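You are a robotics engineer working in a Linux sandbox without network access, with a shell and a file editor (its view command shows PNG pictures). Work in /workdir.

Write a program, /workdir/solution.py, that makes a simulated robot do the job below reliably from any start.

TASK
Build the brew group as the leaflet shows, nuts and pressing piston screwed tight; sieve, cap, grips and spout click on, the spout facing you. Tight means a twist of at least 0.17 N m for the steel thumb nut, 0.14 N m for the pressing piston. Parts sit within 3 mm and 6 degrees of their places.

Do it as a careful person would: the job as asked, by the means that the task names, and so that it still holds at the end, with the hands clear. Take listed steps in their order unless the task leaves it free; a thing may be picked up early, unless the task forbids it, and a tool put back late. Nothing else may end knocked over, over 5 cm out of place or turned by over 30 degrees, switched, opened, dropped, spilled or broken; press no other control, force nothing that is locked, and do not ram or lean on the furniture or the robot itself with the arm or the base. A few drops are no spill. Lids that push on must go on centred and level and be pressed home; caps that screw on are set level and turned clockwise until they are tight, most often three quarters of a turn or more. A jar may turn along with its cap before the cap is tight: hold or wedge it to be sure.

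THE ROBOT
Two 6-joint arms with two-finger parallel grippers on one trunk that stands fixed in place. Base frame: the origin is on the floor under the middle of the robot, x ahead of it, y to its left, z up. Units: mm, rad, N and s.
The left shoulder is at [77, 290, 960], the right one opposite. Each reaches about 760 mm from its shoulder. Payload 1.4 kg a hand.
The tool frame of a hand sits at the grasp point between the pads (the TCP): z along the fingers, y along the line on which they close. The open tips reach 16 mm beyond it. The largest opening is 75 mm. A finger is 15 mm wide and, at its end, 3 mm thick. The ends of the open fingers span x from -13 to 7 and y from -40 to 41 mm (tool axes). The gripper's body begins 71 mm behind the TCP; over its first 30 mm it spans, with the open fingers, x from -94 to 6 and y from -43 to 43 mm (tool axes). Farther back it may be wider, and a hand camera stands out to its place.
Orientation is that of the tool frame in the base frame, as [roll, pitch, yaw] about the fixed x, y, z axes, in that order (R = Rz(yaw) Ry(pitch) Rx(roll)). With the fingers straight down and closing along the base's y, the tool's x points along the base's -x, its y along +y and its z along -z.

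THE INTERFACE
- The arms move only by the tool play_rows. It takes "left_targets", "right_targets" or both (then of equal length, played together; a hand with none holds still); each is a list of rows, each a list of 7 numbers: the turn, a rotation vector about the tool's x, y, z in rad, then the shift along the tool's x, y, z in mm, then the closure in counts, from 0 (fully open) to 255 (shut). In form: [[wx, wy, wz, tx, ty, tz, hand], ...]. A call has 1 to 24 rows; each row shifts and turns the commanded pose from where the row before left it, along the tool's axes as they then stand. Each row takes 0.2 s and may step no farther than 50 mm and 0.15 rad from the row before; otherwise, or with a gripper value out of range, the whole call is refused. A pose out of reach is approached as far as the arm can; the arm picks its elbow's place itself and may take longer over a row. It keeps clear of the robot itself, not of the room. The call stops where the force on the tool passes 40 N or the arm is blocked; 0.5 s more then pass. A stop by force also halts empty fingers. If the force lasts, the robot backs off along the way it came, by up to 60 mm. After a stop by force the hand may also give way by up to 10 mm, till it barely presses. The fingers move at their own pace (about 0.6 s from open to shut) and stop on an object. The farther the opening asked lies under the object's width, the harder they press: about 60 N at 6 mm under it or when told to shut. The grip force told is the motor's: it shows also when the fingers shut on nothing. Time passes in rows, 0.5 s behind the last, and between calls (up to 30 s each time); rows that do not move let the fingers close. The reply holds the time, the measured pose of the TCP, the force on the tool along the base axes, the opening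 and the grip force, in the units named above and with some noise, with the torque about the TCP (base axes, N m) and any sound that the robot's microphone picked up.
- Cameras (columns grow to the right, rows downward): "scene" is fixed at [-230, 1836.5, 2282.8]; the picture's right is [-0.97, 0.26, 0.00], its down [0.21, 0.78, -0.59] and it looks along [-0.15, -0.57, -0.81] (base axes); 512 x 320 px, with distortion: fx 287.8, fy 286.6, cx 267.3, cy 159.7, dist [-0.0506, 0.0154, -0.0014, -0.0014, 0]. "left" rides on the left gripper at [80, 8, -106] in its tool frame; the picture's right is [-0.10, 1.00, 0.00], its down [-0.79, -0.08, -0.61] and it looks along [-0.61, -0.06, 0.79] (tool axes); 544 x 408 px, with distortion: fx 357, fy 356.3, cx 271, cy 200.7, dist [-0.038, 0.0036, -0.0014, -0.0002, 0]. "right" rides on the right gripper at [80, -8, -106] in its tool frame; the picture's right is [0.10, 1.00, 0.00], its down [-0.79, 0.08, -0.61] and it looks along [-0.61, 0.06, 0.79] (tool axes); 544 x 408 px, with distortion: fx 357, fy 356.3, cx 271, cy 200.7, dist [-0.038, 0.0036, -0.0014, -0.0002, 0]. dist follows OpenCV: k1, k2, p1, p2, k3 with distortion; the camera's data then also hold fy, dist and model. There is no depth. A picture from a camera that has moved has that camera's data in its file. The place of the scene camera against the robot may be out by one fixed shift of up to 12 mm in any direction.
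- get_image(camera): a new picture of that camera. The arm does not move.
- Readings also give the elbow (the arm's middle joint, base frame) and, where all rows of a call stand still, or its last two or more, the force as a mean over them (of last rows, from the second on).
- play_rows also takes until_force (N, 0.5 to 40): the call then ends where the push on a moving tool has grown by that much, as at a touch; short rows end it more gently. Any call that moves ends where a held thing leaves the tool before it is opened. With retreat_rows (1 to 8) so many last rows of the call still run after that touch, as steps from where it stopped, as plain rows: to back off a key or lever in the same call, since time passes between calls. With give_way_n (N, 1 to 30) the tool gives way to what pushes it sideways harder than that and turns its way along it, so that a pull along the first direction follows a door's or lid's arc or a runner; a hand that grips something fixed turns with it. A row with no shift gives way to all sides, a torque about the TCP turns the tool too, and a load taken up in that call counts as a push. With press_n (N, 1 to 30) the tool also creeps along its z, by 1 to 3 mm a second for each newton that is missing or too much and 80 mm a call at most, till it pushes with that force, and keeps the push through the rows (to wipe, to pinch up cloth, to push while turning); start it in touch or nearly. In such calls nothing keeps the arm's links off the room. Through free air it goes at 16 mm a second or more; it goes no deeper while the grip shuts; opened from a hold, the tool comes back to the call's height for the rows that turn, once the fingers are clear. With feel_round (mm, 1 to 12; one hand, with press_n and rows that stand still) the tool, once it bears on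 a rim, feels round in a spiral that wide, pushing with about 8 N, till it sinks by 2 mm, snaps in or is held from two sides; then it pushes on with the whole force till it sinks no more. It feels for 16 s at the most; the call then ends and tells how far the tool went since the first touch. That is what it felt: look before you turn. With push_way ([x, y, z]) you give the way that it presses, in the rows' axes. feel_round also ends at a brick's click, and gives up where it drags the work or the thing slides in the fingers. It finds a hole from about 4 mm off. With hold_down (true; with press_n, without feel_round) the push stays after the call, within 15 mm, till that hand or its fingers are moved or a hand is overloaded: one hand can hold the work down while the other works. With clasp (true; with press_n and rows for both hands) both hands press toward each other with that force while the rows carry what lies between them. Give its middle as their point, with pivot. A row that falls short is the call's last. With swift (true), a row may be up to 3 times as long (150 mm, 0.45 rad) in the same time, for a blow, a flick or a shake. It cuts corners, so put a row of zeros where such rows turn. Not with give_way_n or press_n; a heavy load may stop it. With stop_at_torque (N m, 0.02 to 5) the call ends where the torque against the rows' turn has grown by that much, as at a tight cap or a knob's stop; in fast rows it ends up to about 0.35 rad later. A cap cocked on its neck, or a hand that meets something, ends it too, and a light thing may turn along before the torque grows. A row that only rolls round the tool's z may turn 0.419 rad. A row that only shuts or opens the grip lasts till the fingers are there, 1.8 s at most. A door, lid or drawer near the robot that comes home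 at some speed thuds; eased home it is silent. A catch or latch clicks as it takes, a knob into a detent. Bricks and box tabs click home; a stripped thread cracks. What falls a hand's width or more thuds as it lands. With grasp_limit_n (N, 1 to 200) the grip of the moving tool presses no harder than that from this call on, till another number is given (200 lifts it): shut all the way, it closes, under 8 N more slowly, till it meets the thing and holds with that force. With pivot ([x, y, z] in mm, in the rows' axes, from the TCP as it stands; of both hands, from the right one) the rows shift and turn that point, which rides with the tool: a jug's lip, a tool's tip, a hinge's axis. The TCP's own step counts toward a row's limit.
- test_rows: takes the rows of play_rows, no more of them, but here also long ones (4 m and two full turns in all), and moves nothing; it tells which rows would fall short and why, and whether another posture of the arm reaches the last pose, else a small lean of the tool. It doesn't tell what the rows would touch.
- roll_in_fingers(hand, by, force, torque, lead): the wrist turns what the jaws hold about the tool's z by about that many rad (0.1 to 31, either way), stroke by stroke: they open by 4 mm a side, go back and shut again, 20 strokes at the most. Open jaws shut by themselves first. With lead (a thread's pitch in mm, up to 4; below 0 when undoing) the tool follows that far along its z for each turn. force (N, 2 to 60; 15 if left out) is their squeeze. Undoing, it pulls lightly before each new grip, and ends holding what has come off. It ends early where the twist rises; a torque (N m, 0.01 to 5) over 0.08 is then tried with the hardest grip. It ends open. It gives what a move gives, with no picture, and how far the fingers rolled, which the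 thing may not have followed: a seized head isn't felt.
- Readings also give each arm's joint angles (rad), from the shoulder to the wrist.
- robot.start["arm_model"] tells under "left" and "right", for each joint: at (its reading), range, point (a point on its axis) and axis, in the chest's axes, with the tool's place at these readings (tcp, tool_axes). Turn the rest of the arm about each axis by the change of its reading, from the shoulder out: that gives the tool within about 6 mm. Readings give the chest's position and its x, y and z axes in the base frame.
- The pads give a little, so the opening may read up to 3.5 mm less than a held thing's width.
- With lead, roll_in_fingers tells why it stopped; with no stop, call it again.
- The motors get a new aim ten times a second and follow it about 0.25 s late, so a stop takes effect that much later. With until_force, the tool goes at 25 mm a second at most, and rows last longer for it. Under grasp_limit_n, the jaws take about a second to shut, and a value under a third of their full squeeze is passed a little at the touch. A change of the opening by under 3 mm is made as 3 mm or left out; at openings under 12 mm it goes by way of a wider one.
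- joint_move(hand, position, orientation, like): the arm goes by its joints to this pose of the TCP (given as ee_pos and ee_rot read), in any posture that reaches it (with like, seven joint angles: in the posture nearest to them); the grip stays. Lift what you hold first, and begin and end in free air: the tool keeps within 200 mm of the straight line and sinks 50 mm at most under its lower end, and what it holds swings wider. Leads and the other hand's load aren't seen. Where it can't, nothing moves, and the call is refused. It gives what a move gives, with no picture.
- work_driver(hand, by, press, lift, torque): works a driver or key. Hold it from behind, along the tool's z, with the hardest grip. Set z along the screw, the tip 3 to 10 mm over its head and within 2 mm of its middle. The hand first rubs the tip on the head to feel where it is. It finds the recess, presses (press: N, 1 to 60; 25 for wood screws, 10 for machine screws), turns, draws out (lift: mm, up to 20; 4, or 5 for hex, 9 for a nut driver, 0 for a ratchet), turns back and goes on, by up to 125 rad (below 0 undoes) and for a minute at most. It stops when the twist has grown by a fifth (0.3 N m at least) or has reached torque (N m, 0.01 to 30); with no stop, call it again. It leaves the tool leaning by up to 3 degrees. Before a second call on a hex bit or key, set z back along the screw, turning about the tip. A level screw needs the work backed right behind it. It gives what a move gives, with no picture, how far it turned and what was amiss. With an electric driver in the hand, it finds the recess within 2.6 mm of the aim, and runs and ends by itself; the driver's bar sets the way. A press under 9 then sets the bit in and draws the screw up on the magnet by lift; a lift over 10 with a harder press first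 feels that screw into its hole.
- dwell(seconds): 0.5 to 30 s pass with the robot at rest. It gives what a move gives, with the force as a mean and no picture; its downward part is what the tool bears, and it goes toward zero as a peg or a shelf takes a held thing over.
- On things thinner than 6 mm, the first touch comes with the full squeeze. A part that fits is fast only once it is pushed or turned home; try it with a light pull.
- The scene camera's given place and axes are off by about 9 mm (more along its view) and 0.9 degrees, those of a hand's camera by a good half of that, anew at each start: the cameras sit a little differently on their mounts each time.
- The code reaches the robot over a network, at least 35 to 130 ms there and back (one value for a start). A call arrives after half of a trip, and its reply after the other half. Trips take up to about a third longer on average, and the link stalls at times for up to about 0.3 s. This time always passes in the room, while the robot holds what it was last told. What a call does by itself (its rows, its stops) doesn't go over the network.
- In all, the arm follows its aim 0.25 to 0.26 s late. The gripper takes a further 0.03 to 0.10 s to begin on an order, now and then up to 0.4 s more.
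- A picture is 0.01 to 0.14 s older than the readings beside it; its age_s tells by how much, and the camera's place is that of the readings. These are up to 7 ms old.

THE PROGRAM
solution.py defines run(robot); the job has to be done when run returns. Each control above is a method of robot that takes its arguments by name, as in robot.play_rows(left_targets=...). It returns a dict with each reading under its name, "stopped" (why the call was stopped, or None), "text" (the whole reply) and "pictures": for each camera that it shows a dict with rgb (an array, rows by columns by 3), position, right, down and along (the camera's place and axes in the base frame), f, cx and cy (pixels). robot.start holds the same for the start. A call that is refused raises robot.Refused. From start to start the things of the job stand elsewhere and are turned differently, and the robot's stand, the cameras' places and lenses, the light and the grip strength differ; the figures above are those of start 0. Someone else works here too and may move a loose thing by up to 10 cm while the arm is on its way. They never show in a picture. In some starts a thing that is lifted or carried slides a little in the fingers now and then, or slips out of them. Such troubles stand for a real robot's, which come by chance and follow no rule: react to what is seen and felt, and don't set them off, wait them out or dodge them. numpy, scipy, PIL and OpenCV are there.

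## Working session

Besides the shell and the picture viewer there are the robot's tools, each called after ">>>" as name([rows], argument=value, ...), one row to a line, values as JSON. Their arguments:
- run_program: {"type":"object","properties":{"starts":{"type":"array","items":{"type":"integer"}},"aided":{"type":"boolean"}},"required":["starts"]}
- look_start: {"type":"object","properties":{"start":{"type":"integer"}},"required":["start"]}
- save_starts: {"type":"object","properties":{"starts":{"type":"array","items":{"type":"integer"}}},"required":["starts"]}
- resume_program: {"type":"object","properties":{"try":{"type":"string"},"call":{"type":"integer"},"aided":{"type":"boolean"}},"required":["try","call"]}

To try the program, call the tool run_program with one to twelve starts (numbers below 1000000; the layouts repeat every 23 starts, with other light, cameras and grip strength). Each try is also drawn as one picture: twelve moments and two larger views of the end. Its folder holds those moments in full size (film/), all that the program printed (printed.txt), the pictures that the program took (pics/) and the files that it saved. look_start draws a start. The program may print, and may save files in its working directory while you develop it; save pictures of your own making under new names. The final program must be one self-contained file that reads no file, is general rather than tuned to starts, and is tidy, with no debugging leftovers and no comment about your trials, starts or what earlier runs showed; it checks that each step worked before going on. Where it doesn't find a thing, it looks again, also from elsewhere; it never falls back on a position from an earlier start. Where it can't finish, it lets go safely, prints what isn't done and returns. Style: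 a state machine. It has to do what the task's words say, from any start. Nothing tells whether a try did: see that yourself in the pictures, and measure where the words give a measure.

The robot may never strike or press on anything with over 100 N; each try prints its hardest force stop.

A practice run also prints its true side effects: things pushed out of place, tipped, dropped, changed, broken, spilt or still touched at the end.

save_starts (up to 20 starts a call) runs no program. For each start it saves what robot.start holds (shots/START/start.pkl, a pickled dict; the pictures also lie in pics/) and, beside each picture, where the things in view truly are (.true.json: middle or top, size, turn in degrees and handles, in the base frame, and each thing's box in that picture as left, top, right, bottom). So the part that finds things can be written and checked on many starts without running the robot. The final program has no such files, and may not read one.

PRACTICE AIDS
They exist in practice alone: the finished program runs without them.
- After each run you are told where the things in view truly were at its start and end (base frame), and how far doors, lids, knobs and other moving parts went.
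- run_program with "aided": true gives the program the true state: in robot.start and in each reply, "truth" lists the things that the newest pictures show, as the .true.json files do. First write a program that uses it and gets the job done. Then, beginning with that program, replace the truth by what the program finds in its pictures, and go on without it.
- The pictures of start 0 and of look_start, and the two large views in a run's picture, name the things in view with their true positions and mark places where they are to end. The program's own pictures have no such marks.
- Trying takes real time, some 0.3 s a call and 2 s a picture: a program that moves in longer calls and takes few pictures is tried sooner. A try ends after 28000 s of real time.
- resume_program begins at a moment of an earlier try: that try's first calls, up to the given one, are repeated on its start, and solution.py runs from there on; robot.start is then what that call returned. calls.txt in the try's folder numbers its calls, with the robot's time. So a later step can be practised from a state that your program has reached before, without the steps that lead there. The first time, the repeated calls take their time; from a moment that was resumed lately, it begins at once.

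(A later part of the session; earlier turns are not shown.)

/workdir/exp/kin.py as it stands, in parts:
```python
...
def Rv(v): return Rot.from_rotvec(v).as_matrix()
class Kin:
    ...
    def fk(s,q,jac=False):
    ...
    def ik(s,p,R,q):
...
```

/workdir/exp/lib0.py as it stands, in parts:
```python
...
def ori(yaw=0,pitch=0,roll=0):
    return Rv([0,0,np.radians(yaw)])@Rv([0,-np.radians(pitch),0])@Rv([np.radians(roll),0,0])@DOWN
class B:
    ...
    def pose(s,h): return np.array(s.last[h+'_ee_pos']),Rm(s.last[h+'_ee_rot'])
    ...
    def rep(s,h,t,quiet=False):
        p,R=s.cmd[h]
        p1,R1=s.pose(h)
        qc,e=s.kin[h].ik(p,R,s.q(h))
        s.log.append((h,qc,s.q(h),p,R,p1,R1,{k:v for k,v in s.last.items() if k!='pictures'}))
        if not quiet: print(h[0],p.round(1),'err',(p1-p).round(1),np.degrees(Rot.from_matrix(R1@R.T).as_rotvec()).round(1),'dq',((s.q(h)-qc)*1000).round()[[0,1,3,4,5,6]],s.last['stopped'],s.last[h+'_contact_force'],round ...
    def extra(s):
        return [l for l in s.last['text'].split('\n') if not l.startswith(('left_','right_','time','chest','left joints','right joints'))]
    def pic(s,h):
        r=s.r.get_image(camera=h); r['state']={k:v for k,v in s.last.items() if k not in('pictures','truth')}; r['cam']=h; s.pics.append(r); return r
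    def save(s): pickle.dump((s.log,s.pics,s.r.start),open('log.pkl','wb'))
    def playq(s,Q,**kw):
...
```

View /workdir/pics/a.png

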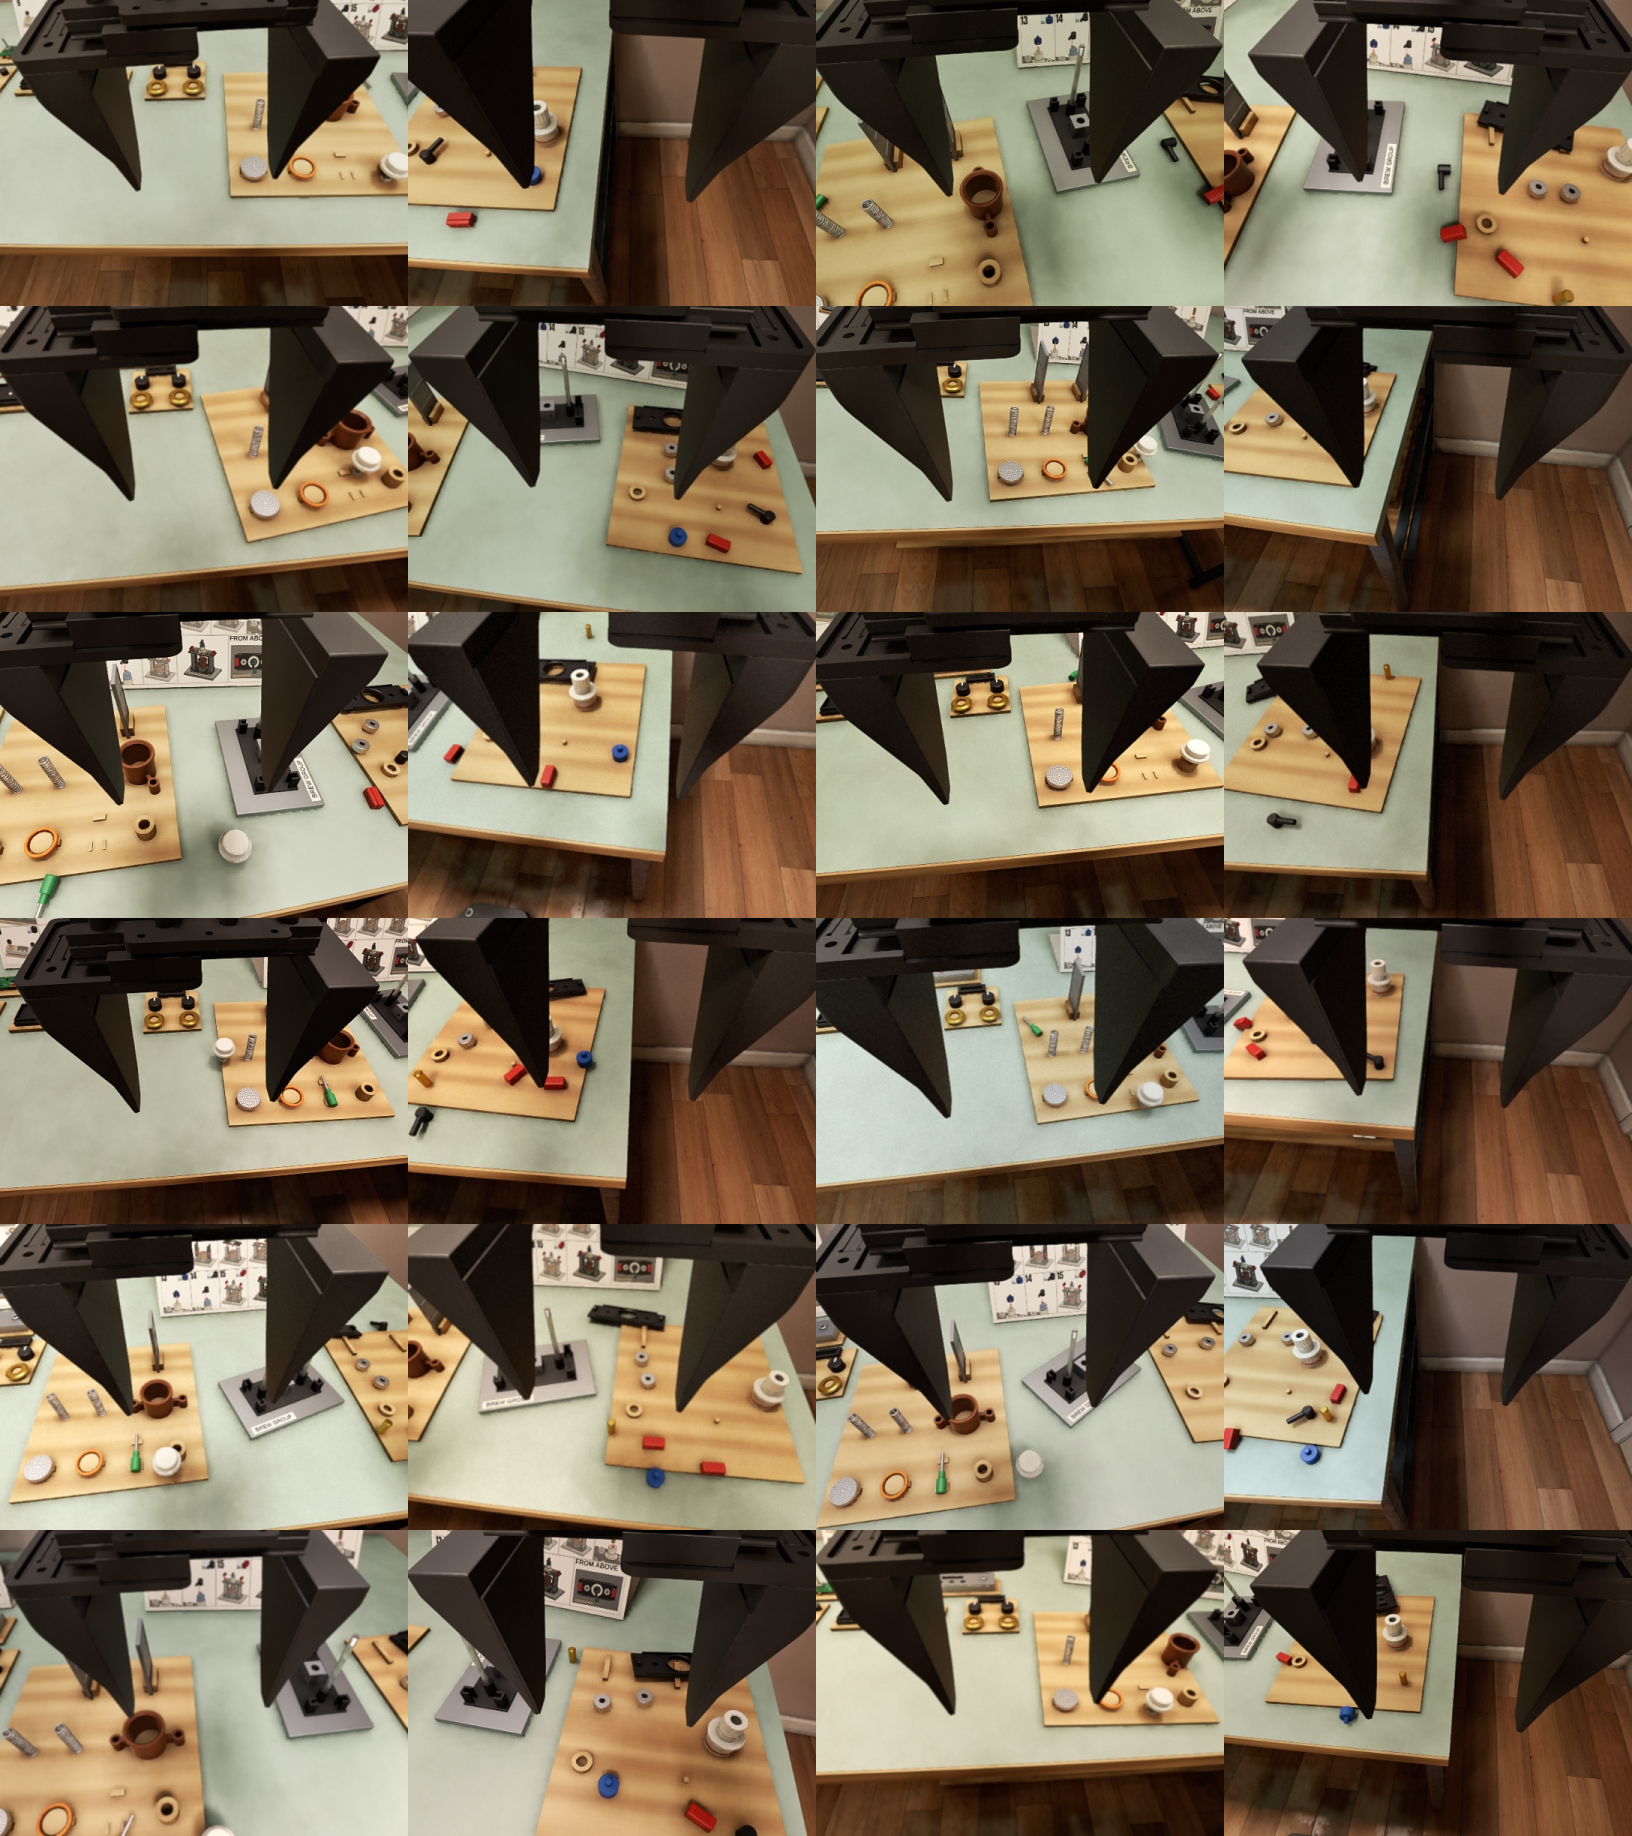

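```bash
cd /workdir; cat >> exp/lib0.py <<'E'
    def ikok(s,h,p,R):
        k=s.kin[h]; q,e=k.ik(np.array(p,float),R,np.array([0,0.6,0,1.3,0.9,1.57,0]))
        ok=e<0.1 and (q>=k.rng[:,0]+0.04)[JJ].all() and (q<=k.rng[:,1]-0.04)[JJ].all() and q[3]>0.45
        return q if ok else None
    def moveq(s,h,qs,comp=True,**kw):
        k=s.kin[h]; q0=k.ik(*s.cmd[h],s.q(h))[0]; path=[]; qs=[np.array(q) for q in qs]
        prev=s.q(h) if len(qs)==1 else qs[-2]
        if comp: qs[-1]=qs[-1]+np.where(qs[-1]>prev,UP,DN)
        for q in qs:
            n=1
            while True:
                P=[k.fk(q0+(q-q0)*i/n) for i in range(n+1)]
                if all(np.linalg.norm(a[0]-b[0])<35 and Rot.from_matrix(a[1].T@b[1]).magnitude()<0.14 for a,b in zip(P,P[1:])): break
                n+=1
            path+=[q0+(q-q0)*i/n for i in range(1,n+1)]; q0=q
        if len(path)>1: path.insert(-1,0.2*path[-2]+0.8*path[-1])
        path.append(path[-1])
        for i in range(0,len(path),24):
            s.playq({h:path[i:i+24]},**kw)
            if s.last['stopped'] or s.extra(): print('!!',h,s.last['stopped'],s.extra())
    def viewpose(s,h,t,az,el,d,off=22):
        # camera looks at t from azimuth az (direction of look), elevation el (down), target off deg from tool z
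        R=ori(az,90-el-off); v=np.array([np.cos(np.radians(az))*np.cos(np.radians(el)),np.sin(np.radians(az))*np.cos(np.radians(el)),-np.sin(np.radians(el))])
        c=np.array(t)-v*d; return c-R@[80,8 if h=='left' else -8,-106],R
    def view(s,h,t,az,el,d,off=22,zmin=800,tag='',lift=True):
        p,R=s.viewpose(h,t,az,el,d,off)
        while p[2]<zmin and d<400: d+=5; p,R=s.viewpose(h,t,az,el,d,off)
        q=s.ikok(h,p,R)
        if q is None: return print('unreach',tag,az,el)
        qs=[]
        if lift:
            p0,R0=s.pose(h)
            for pp,RR in ((p0,R0),(p,R)):
                if pp[2]<925:
                    for dp in (0,10,20,30):
                        qq=s.ikok(h,[pp[0],pp[1],930],RR@Rv([0,-np.radians(dp),0]))
                        if qq is not None: qs.append(qq); break
        s.moveq(h,qs+[q]); r=s.pic(h); r['tag']=f'{tag}_{az:.0f}_{el}'
JJ=[0,1,3,4,5,6]
UP=np.array([6.5,17,0,9,9,12,11])/1000; DN=-np.array([8,23,0,10,12.5,11,11])/1000
def find(robot,name):
    return [t for t in robot.start['truth'] if t['name']==name] if isinstance(robot.start['truth'],list) else robot.start['truth']
E
cat > solution.py <<'E'
import sys; sys.path.insert(0,'/workdir/exp')
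from lib0 import *
def run(robot):
  b=B(robot)
  try:
    base=np.array(find(robot,'brew group base')[0]['centre'])
    def around(h,c,tag,views,zmin=800,d=150):
        a0=np.degrees(np.arctan2(c[1]-(300 if h=='left' else -300),c[0]-60))
        for i,(az,el) in enumerate(views): b.view(h,c,a0+az,el,d,tag=tag,zmin=zmin,lift=i==0)
    if base[0]==486: # start 12
        for z in (930,860,790):
            for y in (130,30,-70):
                b.view('left',[730+(z-873)*0.55,y,z],-10,35,190,off=25,zmin=900,tag='leaf',lift=False)
        around('left',[486,-39,770],'base',[(0,50),(40,40),(-40,40),(0,65),(60,50)],zmin=910,d=200)
        around('left',[349,44,765],'ej',[(0,20),(0,45),(0,70),(50,15)])
        around('left',[491,150,770],'cyl',[(0,25),(0,45),(0,70),(-50,30)],zmin=820)
        around('left',[396,271,758],'ring',[(0,35),(0,70)],zmin=810)
        around('left',[398,341,758],'sieve',[(0,35),(0,70)],zmin=810)
        around('left',[328,263,750],'pin',[(0,35),(0,70),(70,40)])
        around('left',[591,257,800],'frame',[(-40,35),(40,35),(0,55)],zmin=885)
    if base[0]==570: # start 1
        around('right',[570,60,770],'base',[(-35,30),(0,30),(30,30),(-60,30),(-35,15)],zmin=830,d=175)
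        around('right',[570,60,850],'rod',[(-35,20),(-35,45)],zmin=905,d=175)
        around('right',[401,-51,752],'cap',[(0,20),(0,45),(0,70)])
        around('right',[509,-309,780],'pp',[(0,15),(0,40),(0,65)],zmin=835)
        around('right',[516,-364,763],'plunger',[(30,35),(30,60)],zmin=835)
        around('right',[535,-172,755],'nut',[(0,25),(0,45),(0,65)])
        around('right',[626,-251,759],'head',[(0,25),(0,45),(0,55),(40,40),(-40,40)])
    if base[0]==521: # start 5
        around('right',[267,-75,750],'cap',[(0,70),(-60,60),(50,60),(100,50)])
        around('right',[308,-179,757],'spout',[(0,25),(0,70),(-70,30),(70,30)])
        around('right',[312,-144,755],'grip',[(0,35),(0,70),(60,30)])
        around('right',[305,19,753],'grip2',[(0,35),(0,70),(60,30),(-60,30)])
        around('right',[541,-90,763],'head',[(-20,25),(-20,45),(-20,65),(30,40),(60,30)])
    if base[0]==557: # start 8
        around('right',[327,-246,747],'grip',[(0,25),(0,70),(-60,30),(60,30),(100,45),(-100,45)])
    if base[0]==511: # start 3
        around('right',[372,-22,746],'spout',[(0,30),(0,70),(-60,30),(60,30),(-100,45)])
  finally: b.save()
E
cat > tools/mlog.py <<'E'
import sys,cv2,numpy as np,pickle
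# mlog.py log.pkl cols scale crop prefix...
_,pics,_=pickle.load(open(sys.argv[1],'rb'));cols=int(sys.argv[2]);sc=float(sys.argv[3]);cr=eval(sys.argv[4])
ims=[]
for i,r in enumerate(pics):
    if not r.get('tag','').startswith(tuple(sys.argv[5:]) or ''): continue
    im=r['pictures'][r['cam']]['rgb'][::-1,::-1,::-1]
    if cr: im=im[cr[1]:cr[3],cr[0]:cr[2]]
    im=(255*(im/255.)**0.75).astype(np.uint8)
    im=cv2.resize(im,None,fx=sc,fy=sc,interpolation=cv2.INTER_CUBIC)
    cv2.putText(im,f"{i} {r.get('tag','')}",(4,14),0,0.5,(0,255,255),1); ims.append(im)
while len(ims)%cols: ims.append(ims[0]*0)
cv2.imwrite('/workdir/pics/a.png',np.vstack([np.hstack(ims[i:i+cols]) for i in range(0,len(ims),cols)]))
E
```

```text
(no output)
```

>>> run_program(starts=[12,1,5,8,3], aided=true)

```text
start 12: the program ran to its end; ended at 66 s after 44 calls; force stops 0; side effects: none; picture: runs/006_start12/film.png
truly, at the start (base frame, mm): brew group base middle [486.0, -39.0, 810.0], turned -2.0 degrees; ejector piston middle [349.0, 44.0, 762.0], turned -129.0 degrees; locking pin middle [328.0, 263.0, 748.0], turned 71.0 degrees; piston ring middle [396.0, 271.0, 758.0], turned -91.0 degrees; brew cylinder middle [491.0, 150.0, 770.0], turned -152.0 degrees; long spring middle [486.0, 264.0, 777.0], turned -91.0 degrees; side frame middle [591.0, 257.0, 801.0], turned -91.0 degrees; long spring middle [487.0, 324.0, 777.0], turned -91.0 degrees; side frame middle [590.0, 167.0, 801.0], turned -91.0 degrees; head plate middle [591.0, -290.0, 763.0], turned -90.0 degrees; valve plunger middle [736.0, -328.0, 755.0], turned 169.0 degrees; coffee sieve middle [398.0, 341.0, 758.0], turned -91.0 degrees; steel thumb nut middle [480.0, -200.0, 755.0],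 turned -121.0 degrees; steel thumb nut middle [521.0, -244.0, 755.0], turned 178.0 degrees; pressing piston middle [518.0, -364.0, 778.0], turned -9.0 degrees; valve cap middle [410.0, -439.0, 760.0], turned 41.0 degrees
truly, at the end (base frame, mm): brew group base middle [486.0, -39.0, 810.0], turned -2.0 degrees; ejector piston middle [349.0, 44.0, 762.0], turned -129.0 degrees; brew cylinder middle [491.0, 150.0, 770.0], turned -152.0 degrees; side frame middle [591.0, 257.0, 801.0], turned -91.0 degrees; side frame middle [590.0, 167.0, 801.0], turned -91.0 degrees; head plate middle [591.0, -290.0, 763.0], turned -90.0 degrees; valve plunger middle [736.0, -328.0, 755.0], turned 169.0 degrees; pressing piston middle [518.0, -364.0, 778.0], turned -9.0 degrees; valve cap middle [410.0, -439.0, 760.0], turned 41.0 degrees; release grip middle [361.0, -344.0, 755.0], turned 90.0 degrees; release grip middle [391.0, -174.0, 747.0], turned 81.0 degrees; brew group parts board middle [501.0, 239.0, 755.0], turned -91.0 degrees; trim ring middle [581.0, 420.0, 758.0], turned -90.0 degrees; panel dial middle [629.0, 420.0, 756.0], turned -90.0 degrees; panel dial rack middle [621.0, 455.0, 749.0], turned -90.0 degrees; display bezel middle [669.0, 455.0, 753.0], turned -90.0 degrees
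unreach leaf -10 35
unreach leaf -10 35
unreach leaf -10 35
unreach leaf -10 35
unreach leaf -10 35
unreach leaf -10 35
unreach leaf -10 35
unreach base -38.51188488348946 65
unreach base 21.488115116510542 50
unreach cyl -19.189319513058898 70
!! left None ["left hand out of reach, approached as far as the arm can: row 14 (row 14: the arm would meet the robot's body; short by 9.0 mm and 0.0 rad)"]
!! left None ["left hand out of reach, approached as far as the arm can: row 7 (row 7: the arm can't take that pose from this posture; short by 3.0 mm and 0.052 rad)"]

start 1: the program ran to its end; ended at 50 s after 38 calls; force stops 0; side effects: none; picture: runs/006_start1/film.png
truly, at the start (base frame, mm): brew group base middle [570.0, 60.0, 810.0], turned -83.0 degrees; ejector piston middle [414.0, 240.0, 770.0], turned 176.0 degrees; locking pin middle [346.0, 317.0, 755.0], turned 102.0 degrees; piston ring middle [369.0, 368.0, 758.0], turned -91.0 degrees; brew cylinder middle [488.0, 246.0, 770.0], turned 91.0 degrees; long spring middle [459.0, 362.0, 777.0], turned -91.0 degrees; side frame middle [564.0, 356.0, 801.0], turned -91.0 degrees; long spring middle [460.0, 422.0, 777.0], turned -91.0 degrees; side frame middle [563.0, 266.0, 801.0], turned -91.0 degrees; head plate middle [626.0, -251.0, 759.0], turned -103.0 degrees; valve plunger middle [516.0, -364.0, 763.0], turned 3.0 degrees; coffee sieve middle [370.0, 438.0, 758.0], turned -91.0 degrees; steel thumb nut middle [535.0, -172.0, 755.0], turned -14.0 degrees; steel thumb nut middle [557.0, -112.0, 755.0], turned -163.0 degrees; pressing piston middle [509.0, -309.0, 778.0], turned -23.0 degrees; valve cap middle [401.0, -51.0, 752.0], turned 144.0 degrees
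truly, at the end (base frame, mm): brew group base middle [570.0, 60.0, 810.0], turned -83.0 degrees; ejector piston middle [414.0, 240.0, 770.0], turned 176.0 degrees; locking pin middle [346.0, 317.0, 755.0], turned 102.0 degrees; piston ring middle [369.0, 368.0, 758.0], turned -91.0 degrees; brew cylinder middle [488.0, 246.0, 770.0], turned 91.0 degrees; long spring middle [459.0, 362.0, 777.0], turned -91.0 degrees; side frame middle [564.0, 356.0, 801.0], turned -91.0 degrees; long spring middle [460.0, 422.0, 777.0], turned -91.0 degrees; side frame middle [563.0, 266.0, 801.0], turned -91.0 degrees; head plate middle [626.0, -251.0, 759.0], turned -103.0 degrees; valve plunger middle [516.0, -364.0, 763.0], turned 3.0 degrees; coffee sieve middle [370.0, 438.0, 758.0], turned -91.0 degrees; steel thumb nut middle [535.0, -172.0, 755.0], turned -14.0 degrees; steel thumb nut middle [557.0, -112.0, 755.0], turned -163.0 degrees; pressing piston middle [509.0, -309.0, 778.0], turned -23.0 degrees; valve cap middle [401.0, -51.0, 752.0], turned 144.0 degrees
unreach base -24.78240703180729 30
unreach rod 0.21759296819271157 45
unreach nut 15.081464706042132 65
unreach head 4.947898788213384 55

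start 5: the program ran to its end; ended at 65 s after 39 calls; force stops 0; side effects: none; picture: runs/006_start5/film.png
truly, at the start (base frame, mm): brew group base middle [521.0, 151.0, 810.0], turned 50.0 degrees; ejector piston middle [357.0, 306.0, 770.0], turned -29.0 degrees; locking pin middle [319.0, 390.0, 755.0], turned -22.0 degrees; piston ring middle [336.0, 455.0, 758.0], turned -90.0 degrees; brew cylinder middle [426.0, 355.0, 770.0], turned -90.0 degrees; long spring middle [426.0, 450.0, 777.0], turned -90.0 degrees; side frame middle [531.0, 445.0, 801.0], turned -90.0 degrees; side frame middle [531.0, 355.0, 801.0], turned -90.0 degrees; head plate middle [541.0, -90.0, 763.0], turned -90.0 degrees; valve plunger middle [360.0, -64.0, 763.0], turned 105.0 degrees; steel thumb nut middle [436.0, -22.0, 755.0], turned -70.0 degrees; pressing piston middle [422.0, -231.0, 778.0], turned 161.0 degrees; valve cap middle [267.0, -75.0, 750.0], turned -167.0 degrees; coffee spout middle [308.0, -179.0, 757.0], turned 64.0 degrees; release grip middle [305.0, 19.0, 753.0], turned -4.0 degrees; release grip middle [312.0, -144.0, 755.0], turned -88.0 degrees
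truly, at the end (base frame, mm): brew group base middle [521.0, 151.0, 810.0], turned 50.0 degrees; ejector piston middle [357.0, 306.0, 770.0], turned -29.0 degrees; locking pin middle [319.0, 390.0, 755.0], turned -22.0 degrees; piston ring middle [336.0, 455.0, 758.0], turned -90.0 degrees; brew cylinder middle [426.0, 355.0, 770.0], turned -90.0 degrees; long spring middle [426.0, 450.0, 777.0], turned -90.0 degrees; side frame middle [531.0, 445.0, 801.0], turned -90.0 degrees; long spring middle [426.0, 510.0, 777.0], turned -90.0 degrees; side frame middle [531.0, 355.0, 801.0], turned -90.0 degrees; head plate middle [541.0, -90.0, 763.0], turned -90.0 degrees; steel thumb nut middle [436.0, -22.0, 755.0], turned -70.0 degrees; release grip middle [305.0, 19.0, 753.0], turned -4.0 degrees; brew group fittings board middle [441.0, -125.0, 748.0], turned -90.0 degrees; brew group leaflet middle [789.0, 118.0, 873.0], turned -95.0 degrees; brew group parts board middle [441.0, 425.0, 755.0], turned -90.0 degrees
!! right None ["right hand out of reach, approached as far as the arm can: row 1 (row 1: the arm would meet the robot's body; short by 20.0 mm and 0.0 rad)"]
!! right None ['right hand out of reach, approached as far as the arm can: row 5 (row 5: the arm would meet the other arm; short by 5.0 mm and 0.105 rad)']
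!! right None ["right hand out of reach, approached as far as the arm can: row 15 (row 15: the arm would meet the robot's body; short by 3.0 mm and 0.07 rad)"]
!! right None ['right hand out of reach, approached as far as the arm can: row 3 (row 3: the arm is stretched; short by 5.0 mm and 0.087 rad)']
unreach head 3.585621416166294 65

start 8: the program ran to its end; ended at 23 s after 13 calls; force stops 0; side effects: none; picture: runs/006_start8/film.png
truly, at the start (base frame, mm): brew group base middle [557.0, 31.0, 810.0], turned -94.0 degrees; ejector piston middle [369.0, 239.0, 770.0], turned 165.0 degrees; locking pin middle [611.0, 178.0, 747.0], turned 93.0 degrees; piston ring middle [386.0, 355.0, 758.0], turned -90.0 degrees; brew cylinder middle [510.0, 279.0, 770.0], turned -84.0 degrees; side frame middle [581.0, 345.0, 801.0], turned -90.0 degrees; long spring middle [476.0, 410.0, 777.0], turned -90.0 degrees; side frame middle [581.0, 255.0, 801.0], turned -90.0 degrees; head plate middle [634.0, -164.0, 759.0], turned -67.0 degrees; coffee sieve middle [386.0, 425.0, 758.0], turned -90.0 degrees; steel thumb nut middle [510.0, -146.0, 755.0], turned 81.0 degrees; pressing piston middle [465.0, -327.0, 778.0], turned 115.0 degrees; valve cap middle [390.0, -325.0, 760.0], turned 149.0 degrees; coffee spout middle [425.0, -170.0, 757.0], turned 70.0 degrees; release grip middle [327.0, -246.0, 747.0], turned 11.0 degrees; brew group parts board middle [491.0, 325.0, 755.0], turned -90.0 degrees
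truly, at the end (base frame, mm): brew group base middle [557.0, 31.0, 810.0], turned -94.0 degrees; ejector piston middle [369.0, 239.0, 770.0], turned 165.0 degrees; locking pin middle [611.0, 178.0, 747.0], turned 93.0 degrees; piston ring middle [386.0, 355.0, 758.0], turned -90.0 degrees; brew cylinder middle [510.0, 279.0, 770.0], turned -84.0 degrees; side frame middle [581.0, 345.0, 801.0], turned -90.0 degrees; long spring middle [476.0, 410.0, 777.0], turned -90.0 degrees; side frame middle [581.0, 255.0, 801.0], turned -90.0 degrees; head plate middle [634.0, -164.0, 759.0], turned -67.0 degrees; coffee sieve middle [386.0, 425.0, 758.0], turned -90.0 degrees; pressing piston middle [465.0, -327.0, 778.0], turned 115.0 degrees; valve cap middle [390.0, -325.0, 760.0], turned 149.0 degrees; release grip middle [327.0, -246.0, 747.0], turned 11.0 degrees; brew group fittings board middle [491.0, -225.0, 748.0], turned -90.0 degrees; brew group parts board middle [491.0, 325.0, 755.0], turned -90.0 degrees; trim ring middle [581.0, 520.0, 758.0], turned -90.0 degrees
!! right None ["right hand out of reach, approached as far as the arm can: row 11 (row 11: the arm would meet the robot's body; short by 24.0 mm and 0.0 rad)"]

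start 3: the program ran to its end; ended at 22 s after 11 calls; force stops 0; side effects: none; picture: runs/006_start3/film.png
truly, at the start (base frame, mm): brew group base middle [511.0, 91.0, 810.0], turned -168.0 degrees; ejector piston middle [334.0, 336.0, 762.0], turned 108.0 degrees; locking pin middle [513.0, 503.0, 755.0], turned 63.0 degrees; piston ring middle [386.0, 405.0, 758.0], turned -90.0 degrees; brew cylinder middle [495.0, 274.0, 770.0], turned -95.0 degrees; long spring middle [476.0, 400.0, 777.0], turned -90.0 degrees; side frame middle [581.0, 395.0, 801.0], turned -90.0 degrees; long spring middle [476.0, 460.0, 777.0], turned -90.0 degrees; side frame middle [581.0, 305.0, 801.0], turned -90.0 degrees; head plate middle [609.0, -97.0, 761.0], turned -31.0 degrees; valve plunger middle [384.0, -181.0, 763.0], turned -20.0 degrees; coffee sieve middle [386.0, 475.0, 758.0], turned -90.0 degrees; steel thumb nut middle [471.0, -66.0, 755.0], turned -19.0 degrees; steel thumb nut middle [501.0, -125.0, 755.0], turned -89.0 degrees; valve cap middle [385.0, -233.0, 760.0], turned -75.0 degrees; coffee spout middle [372.0, -22.0, 746.0], turned -179.0 degrees
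truly, at the end (base frame, mm): brew group base middle [511.0, 91.0, 810.0], turned -168.0 degrees; ejector piston middle [334.0, 336.0, 762.0], turned 108.0 degrees; locking pin middle [513.0, 503.0, 755.0], turned 63.0 degrees; piston ring middle [386.0, 405.0, 758.0], turned -90.0 degrees; brew cylinder middle [495.0, 274.0, 770.0], turned -95.0 degrees; long spring middle [476.0, 400.0, 777.0], turned -90.0 degrees; side frame middle [581.0, 395.0, 801.0], turned -90.0 degrees; long spring middle [476.0, 460.0, 777.0], turned -90.0 degrees; side frame middle [581.0, 305.0, 801.0], turned -90.0 degrees; head plate middle [609.0, -97.0, 761.0], turned -31.0 degrees; coffee sieve middle [386.0, 475.0, 758.0], turned -90.0 degrees; steel thumb nut middle [471.0, -66.0, 755.0], turned -19.0 degrees; steel thumb nut middle [501.0, -125.0, 755.0], turned -89.0 degrees; pressing piston middle [534.0, -266.0, 778.0], turned -128.0 degrees; valve cap middle [385.0, -233.0, 760.0], turned -75.0 degrees; coffee spout middle [372.0, -22.0, 746.0], turned -179.0 degrees
```

```bash
cd /workdir; python3 tools/mlog.py runs/006_start1/log.pkl 2 1.7 "(0,60,544,408)" base; cp pics/a.png pics/b.png; python3 tools/mlog.py runs/006_start1/log.pkl 5 1.6 "(150,150,400,408)" rod cap pp plunger nut; cp pics/a.png pics/c.png;  python3 tools/mlog.py runs/006_start12/log.pkl 2 1.8 0 leaf
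```

```text
(no output)
```

View /workdir/pics/b.png

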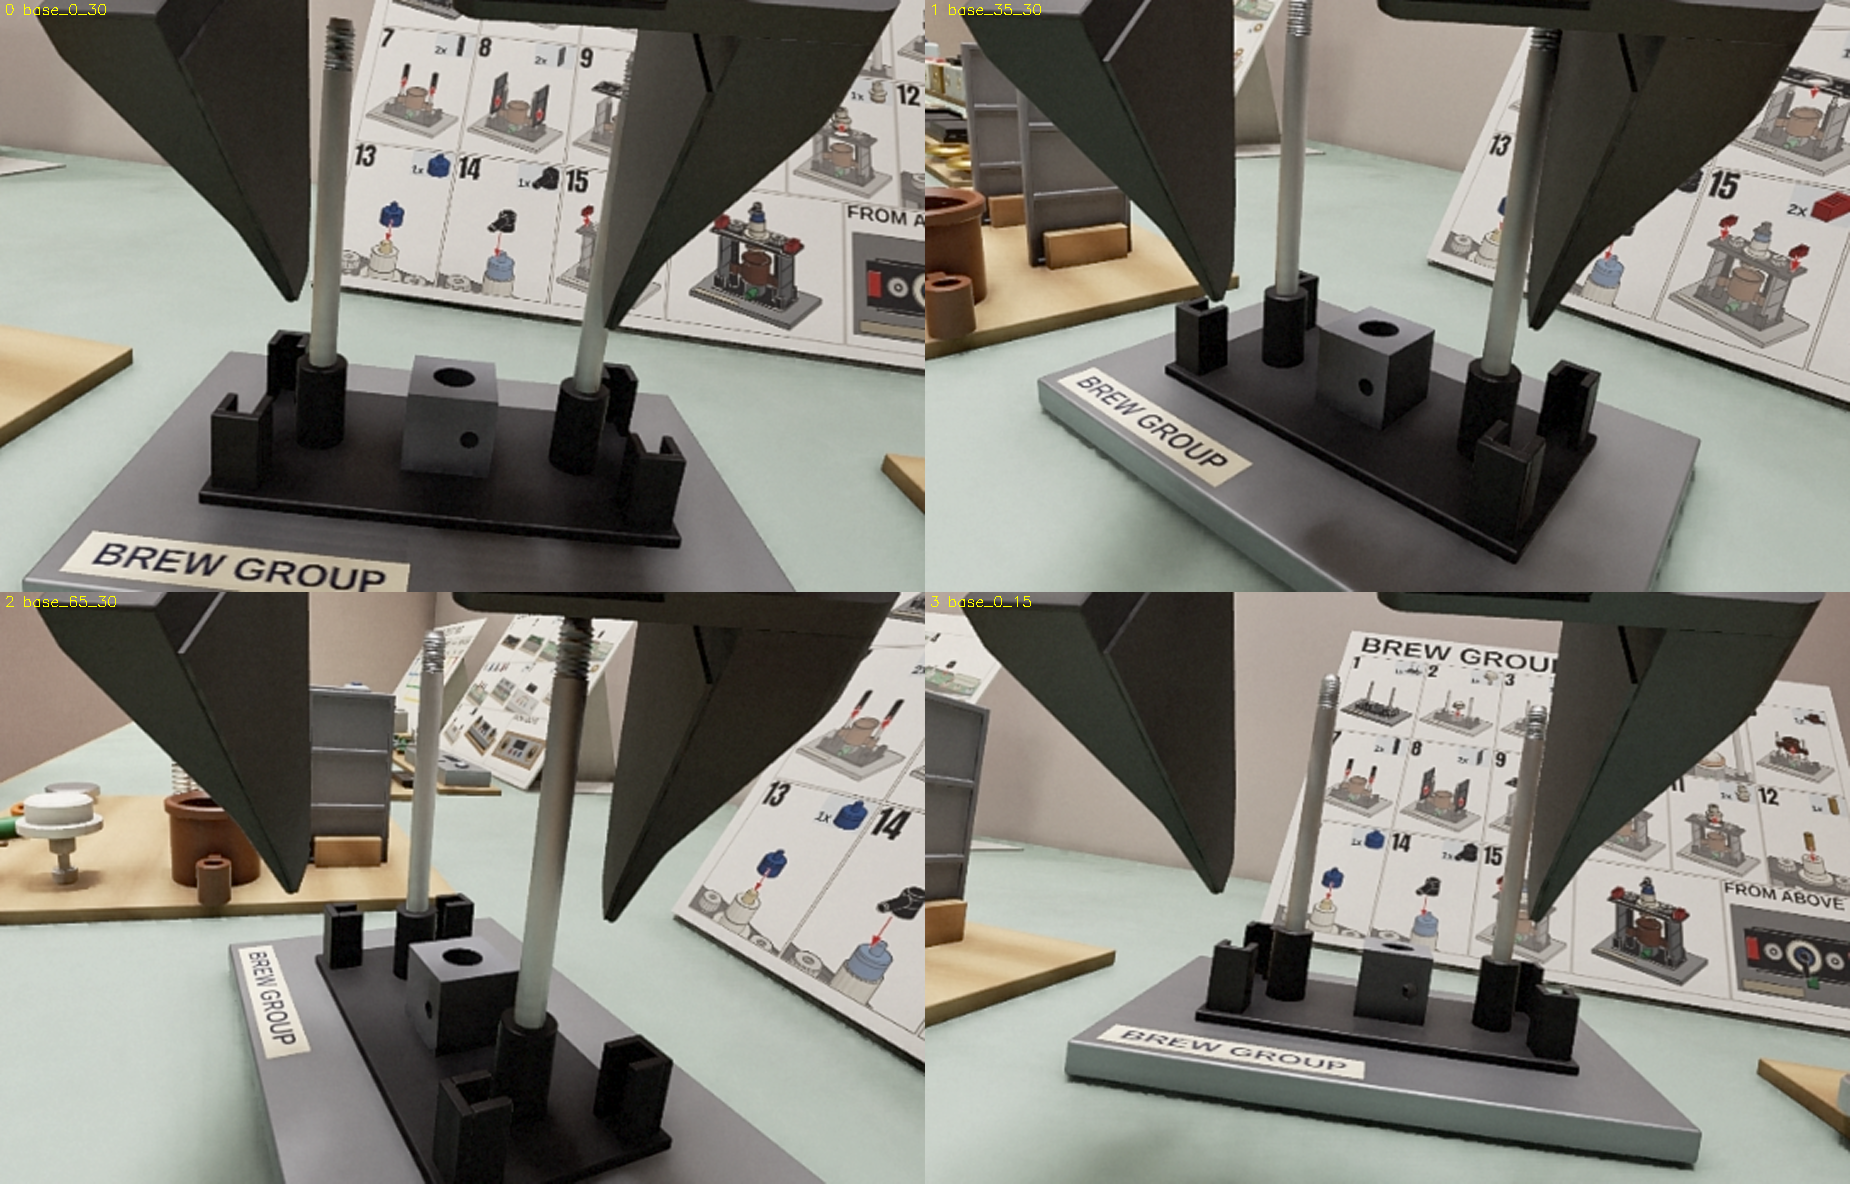

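View /workdir/pics/c.png

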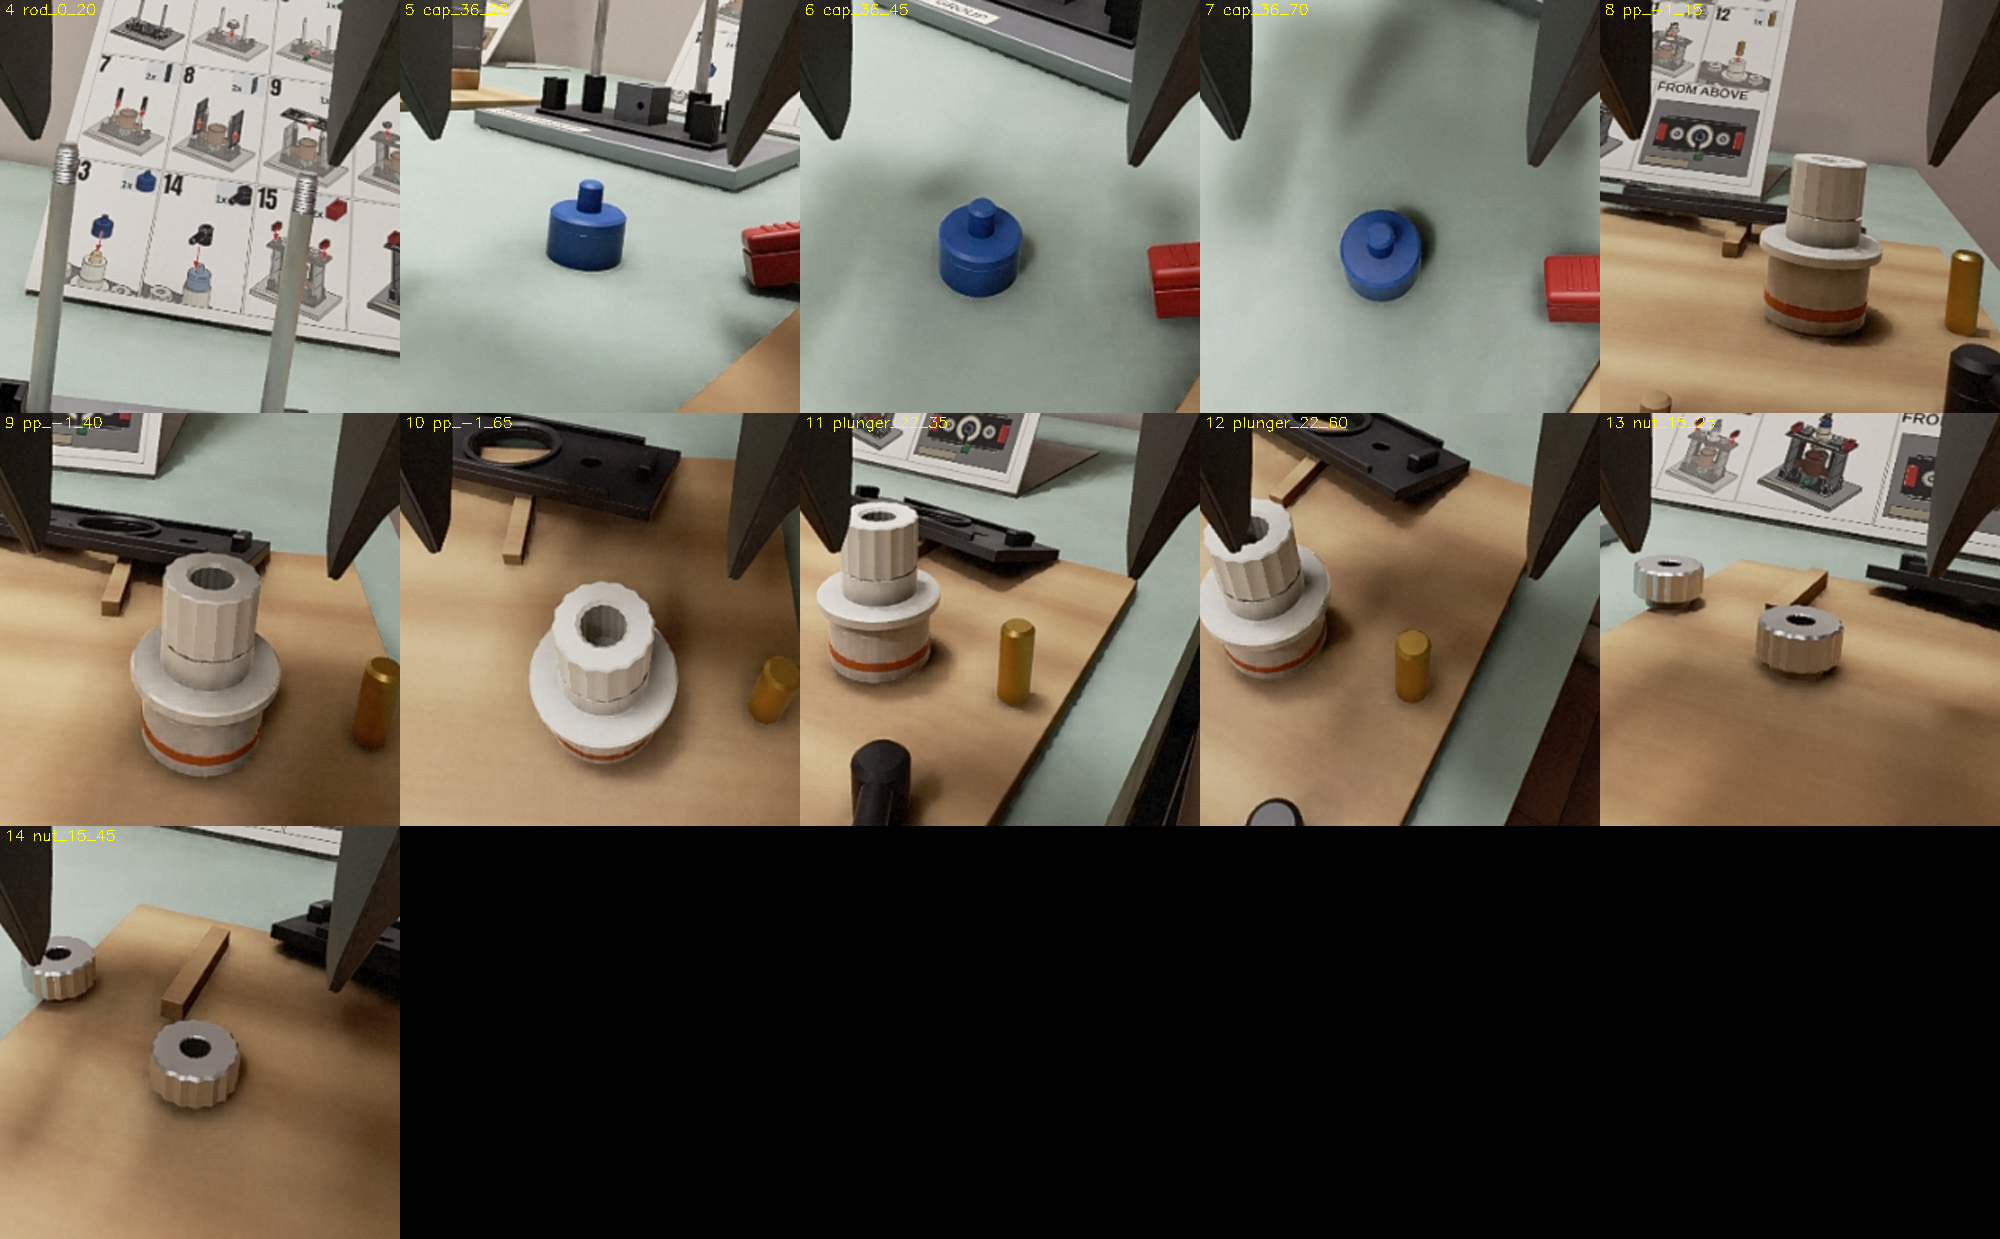

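View /workdir/pics/a.png

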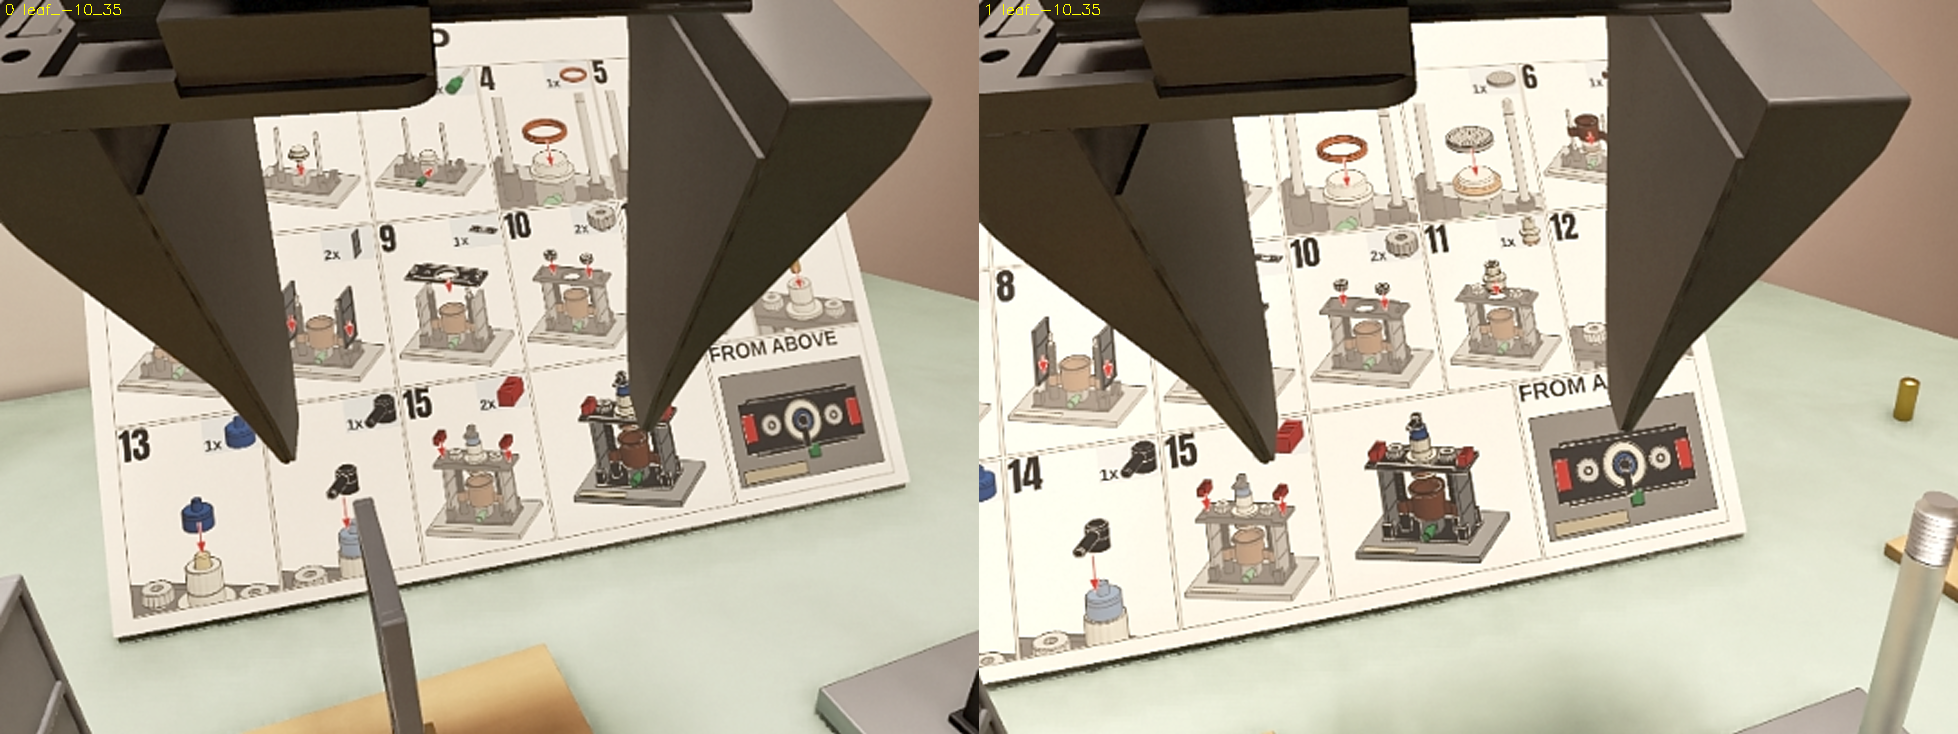

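```bash
cd /workdir; python3 tools/mlog.py runs/006_start12/log.pkl 5 1.3 "(120,150,420,408)" ej cyl ring sieve pin frame; cp pics/a.png pics/b.png; python3 tools/mlog.py runs/006_start5/log.pkl 5 1.3 "(120,150,420,408)"; cp pics/a.png pics/c.png; python3 tools/mlog.py runs/006_start8/log.pkl 6 1.6 "(170,200,370,380)"; cp pics/a.png pics/d.png;  python3 tools/mlog.py runs/006_start3/log.pkl 6 1.6 "(170,200,370,380)"; python3 -c "
import cv2,numpy as np
cv2.imwrite('pics/a.png',np.vstack([cv2.imread('pics/a.png'),cv2.imread('pics/d.png')]))"
```

```text
(no output)
```

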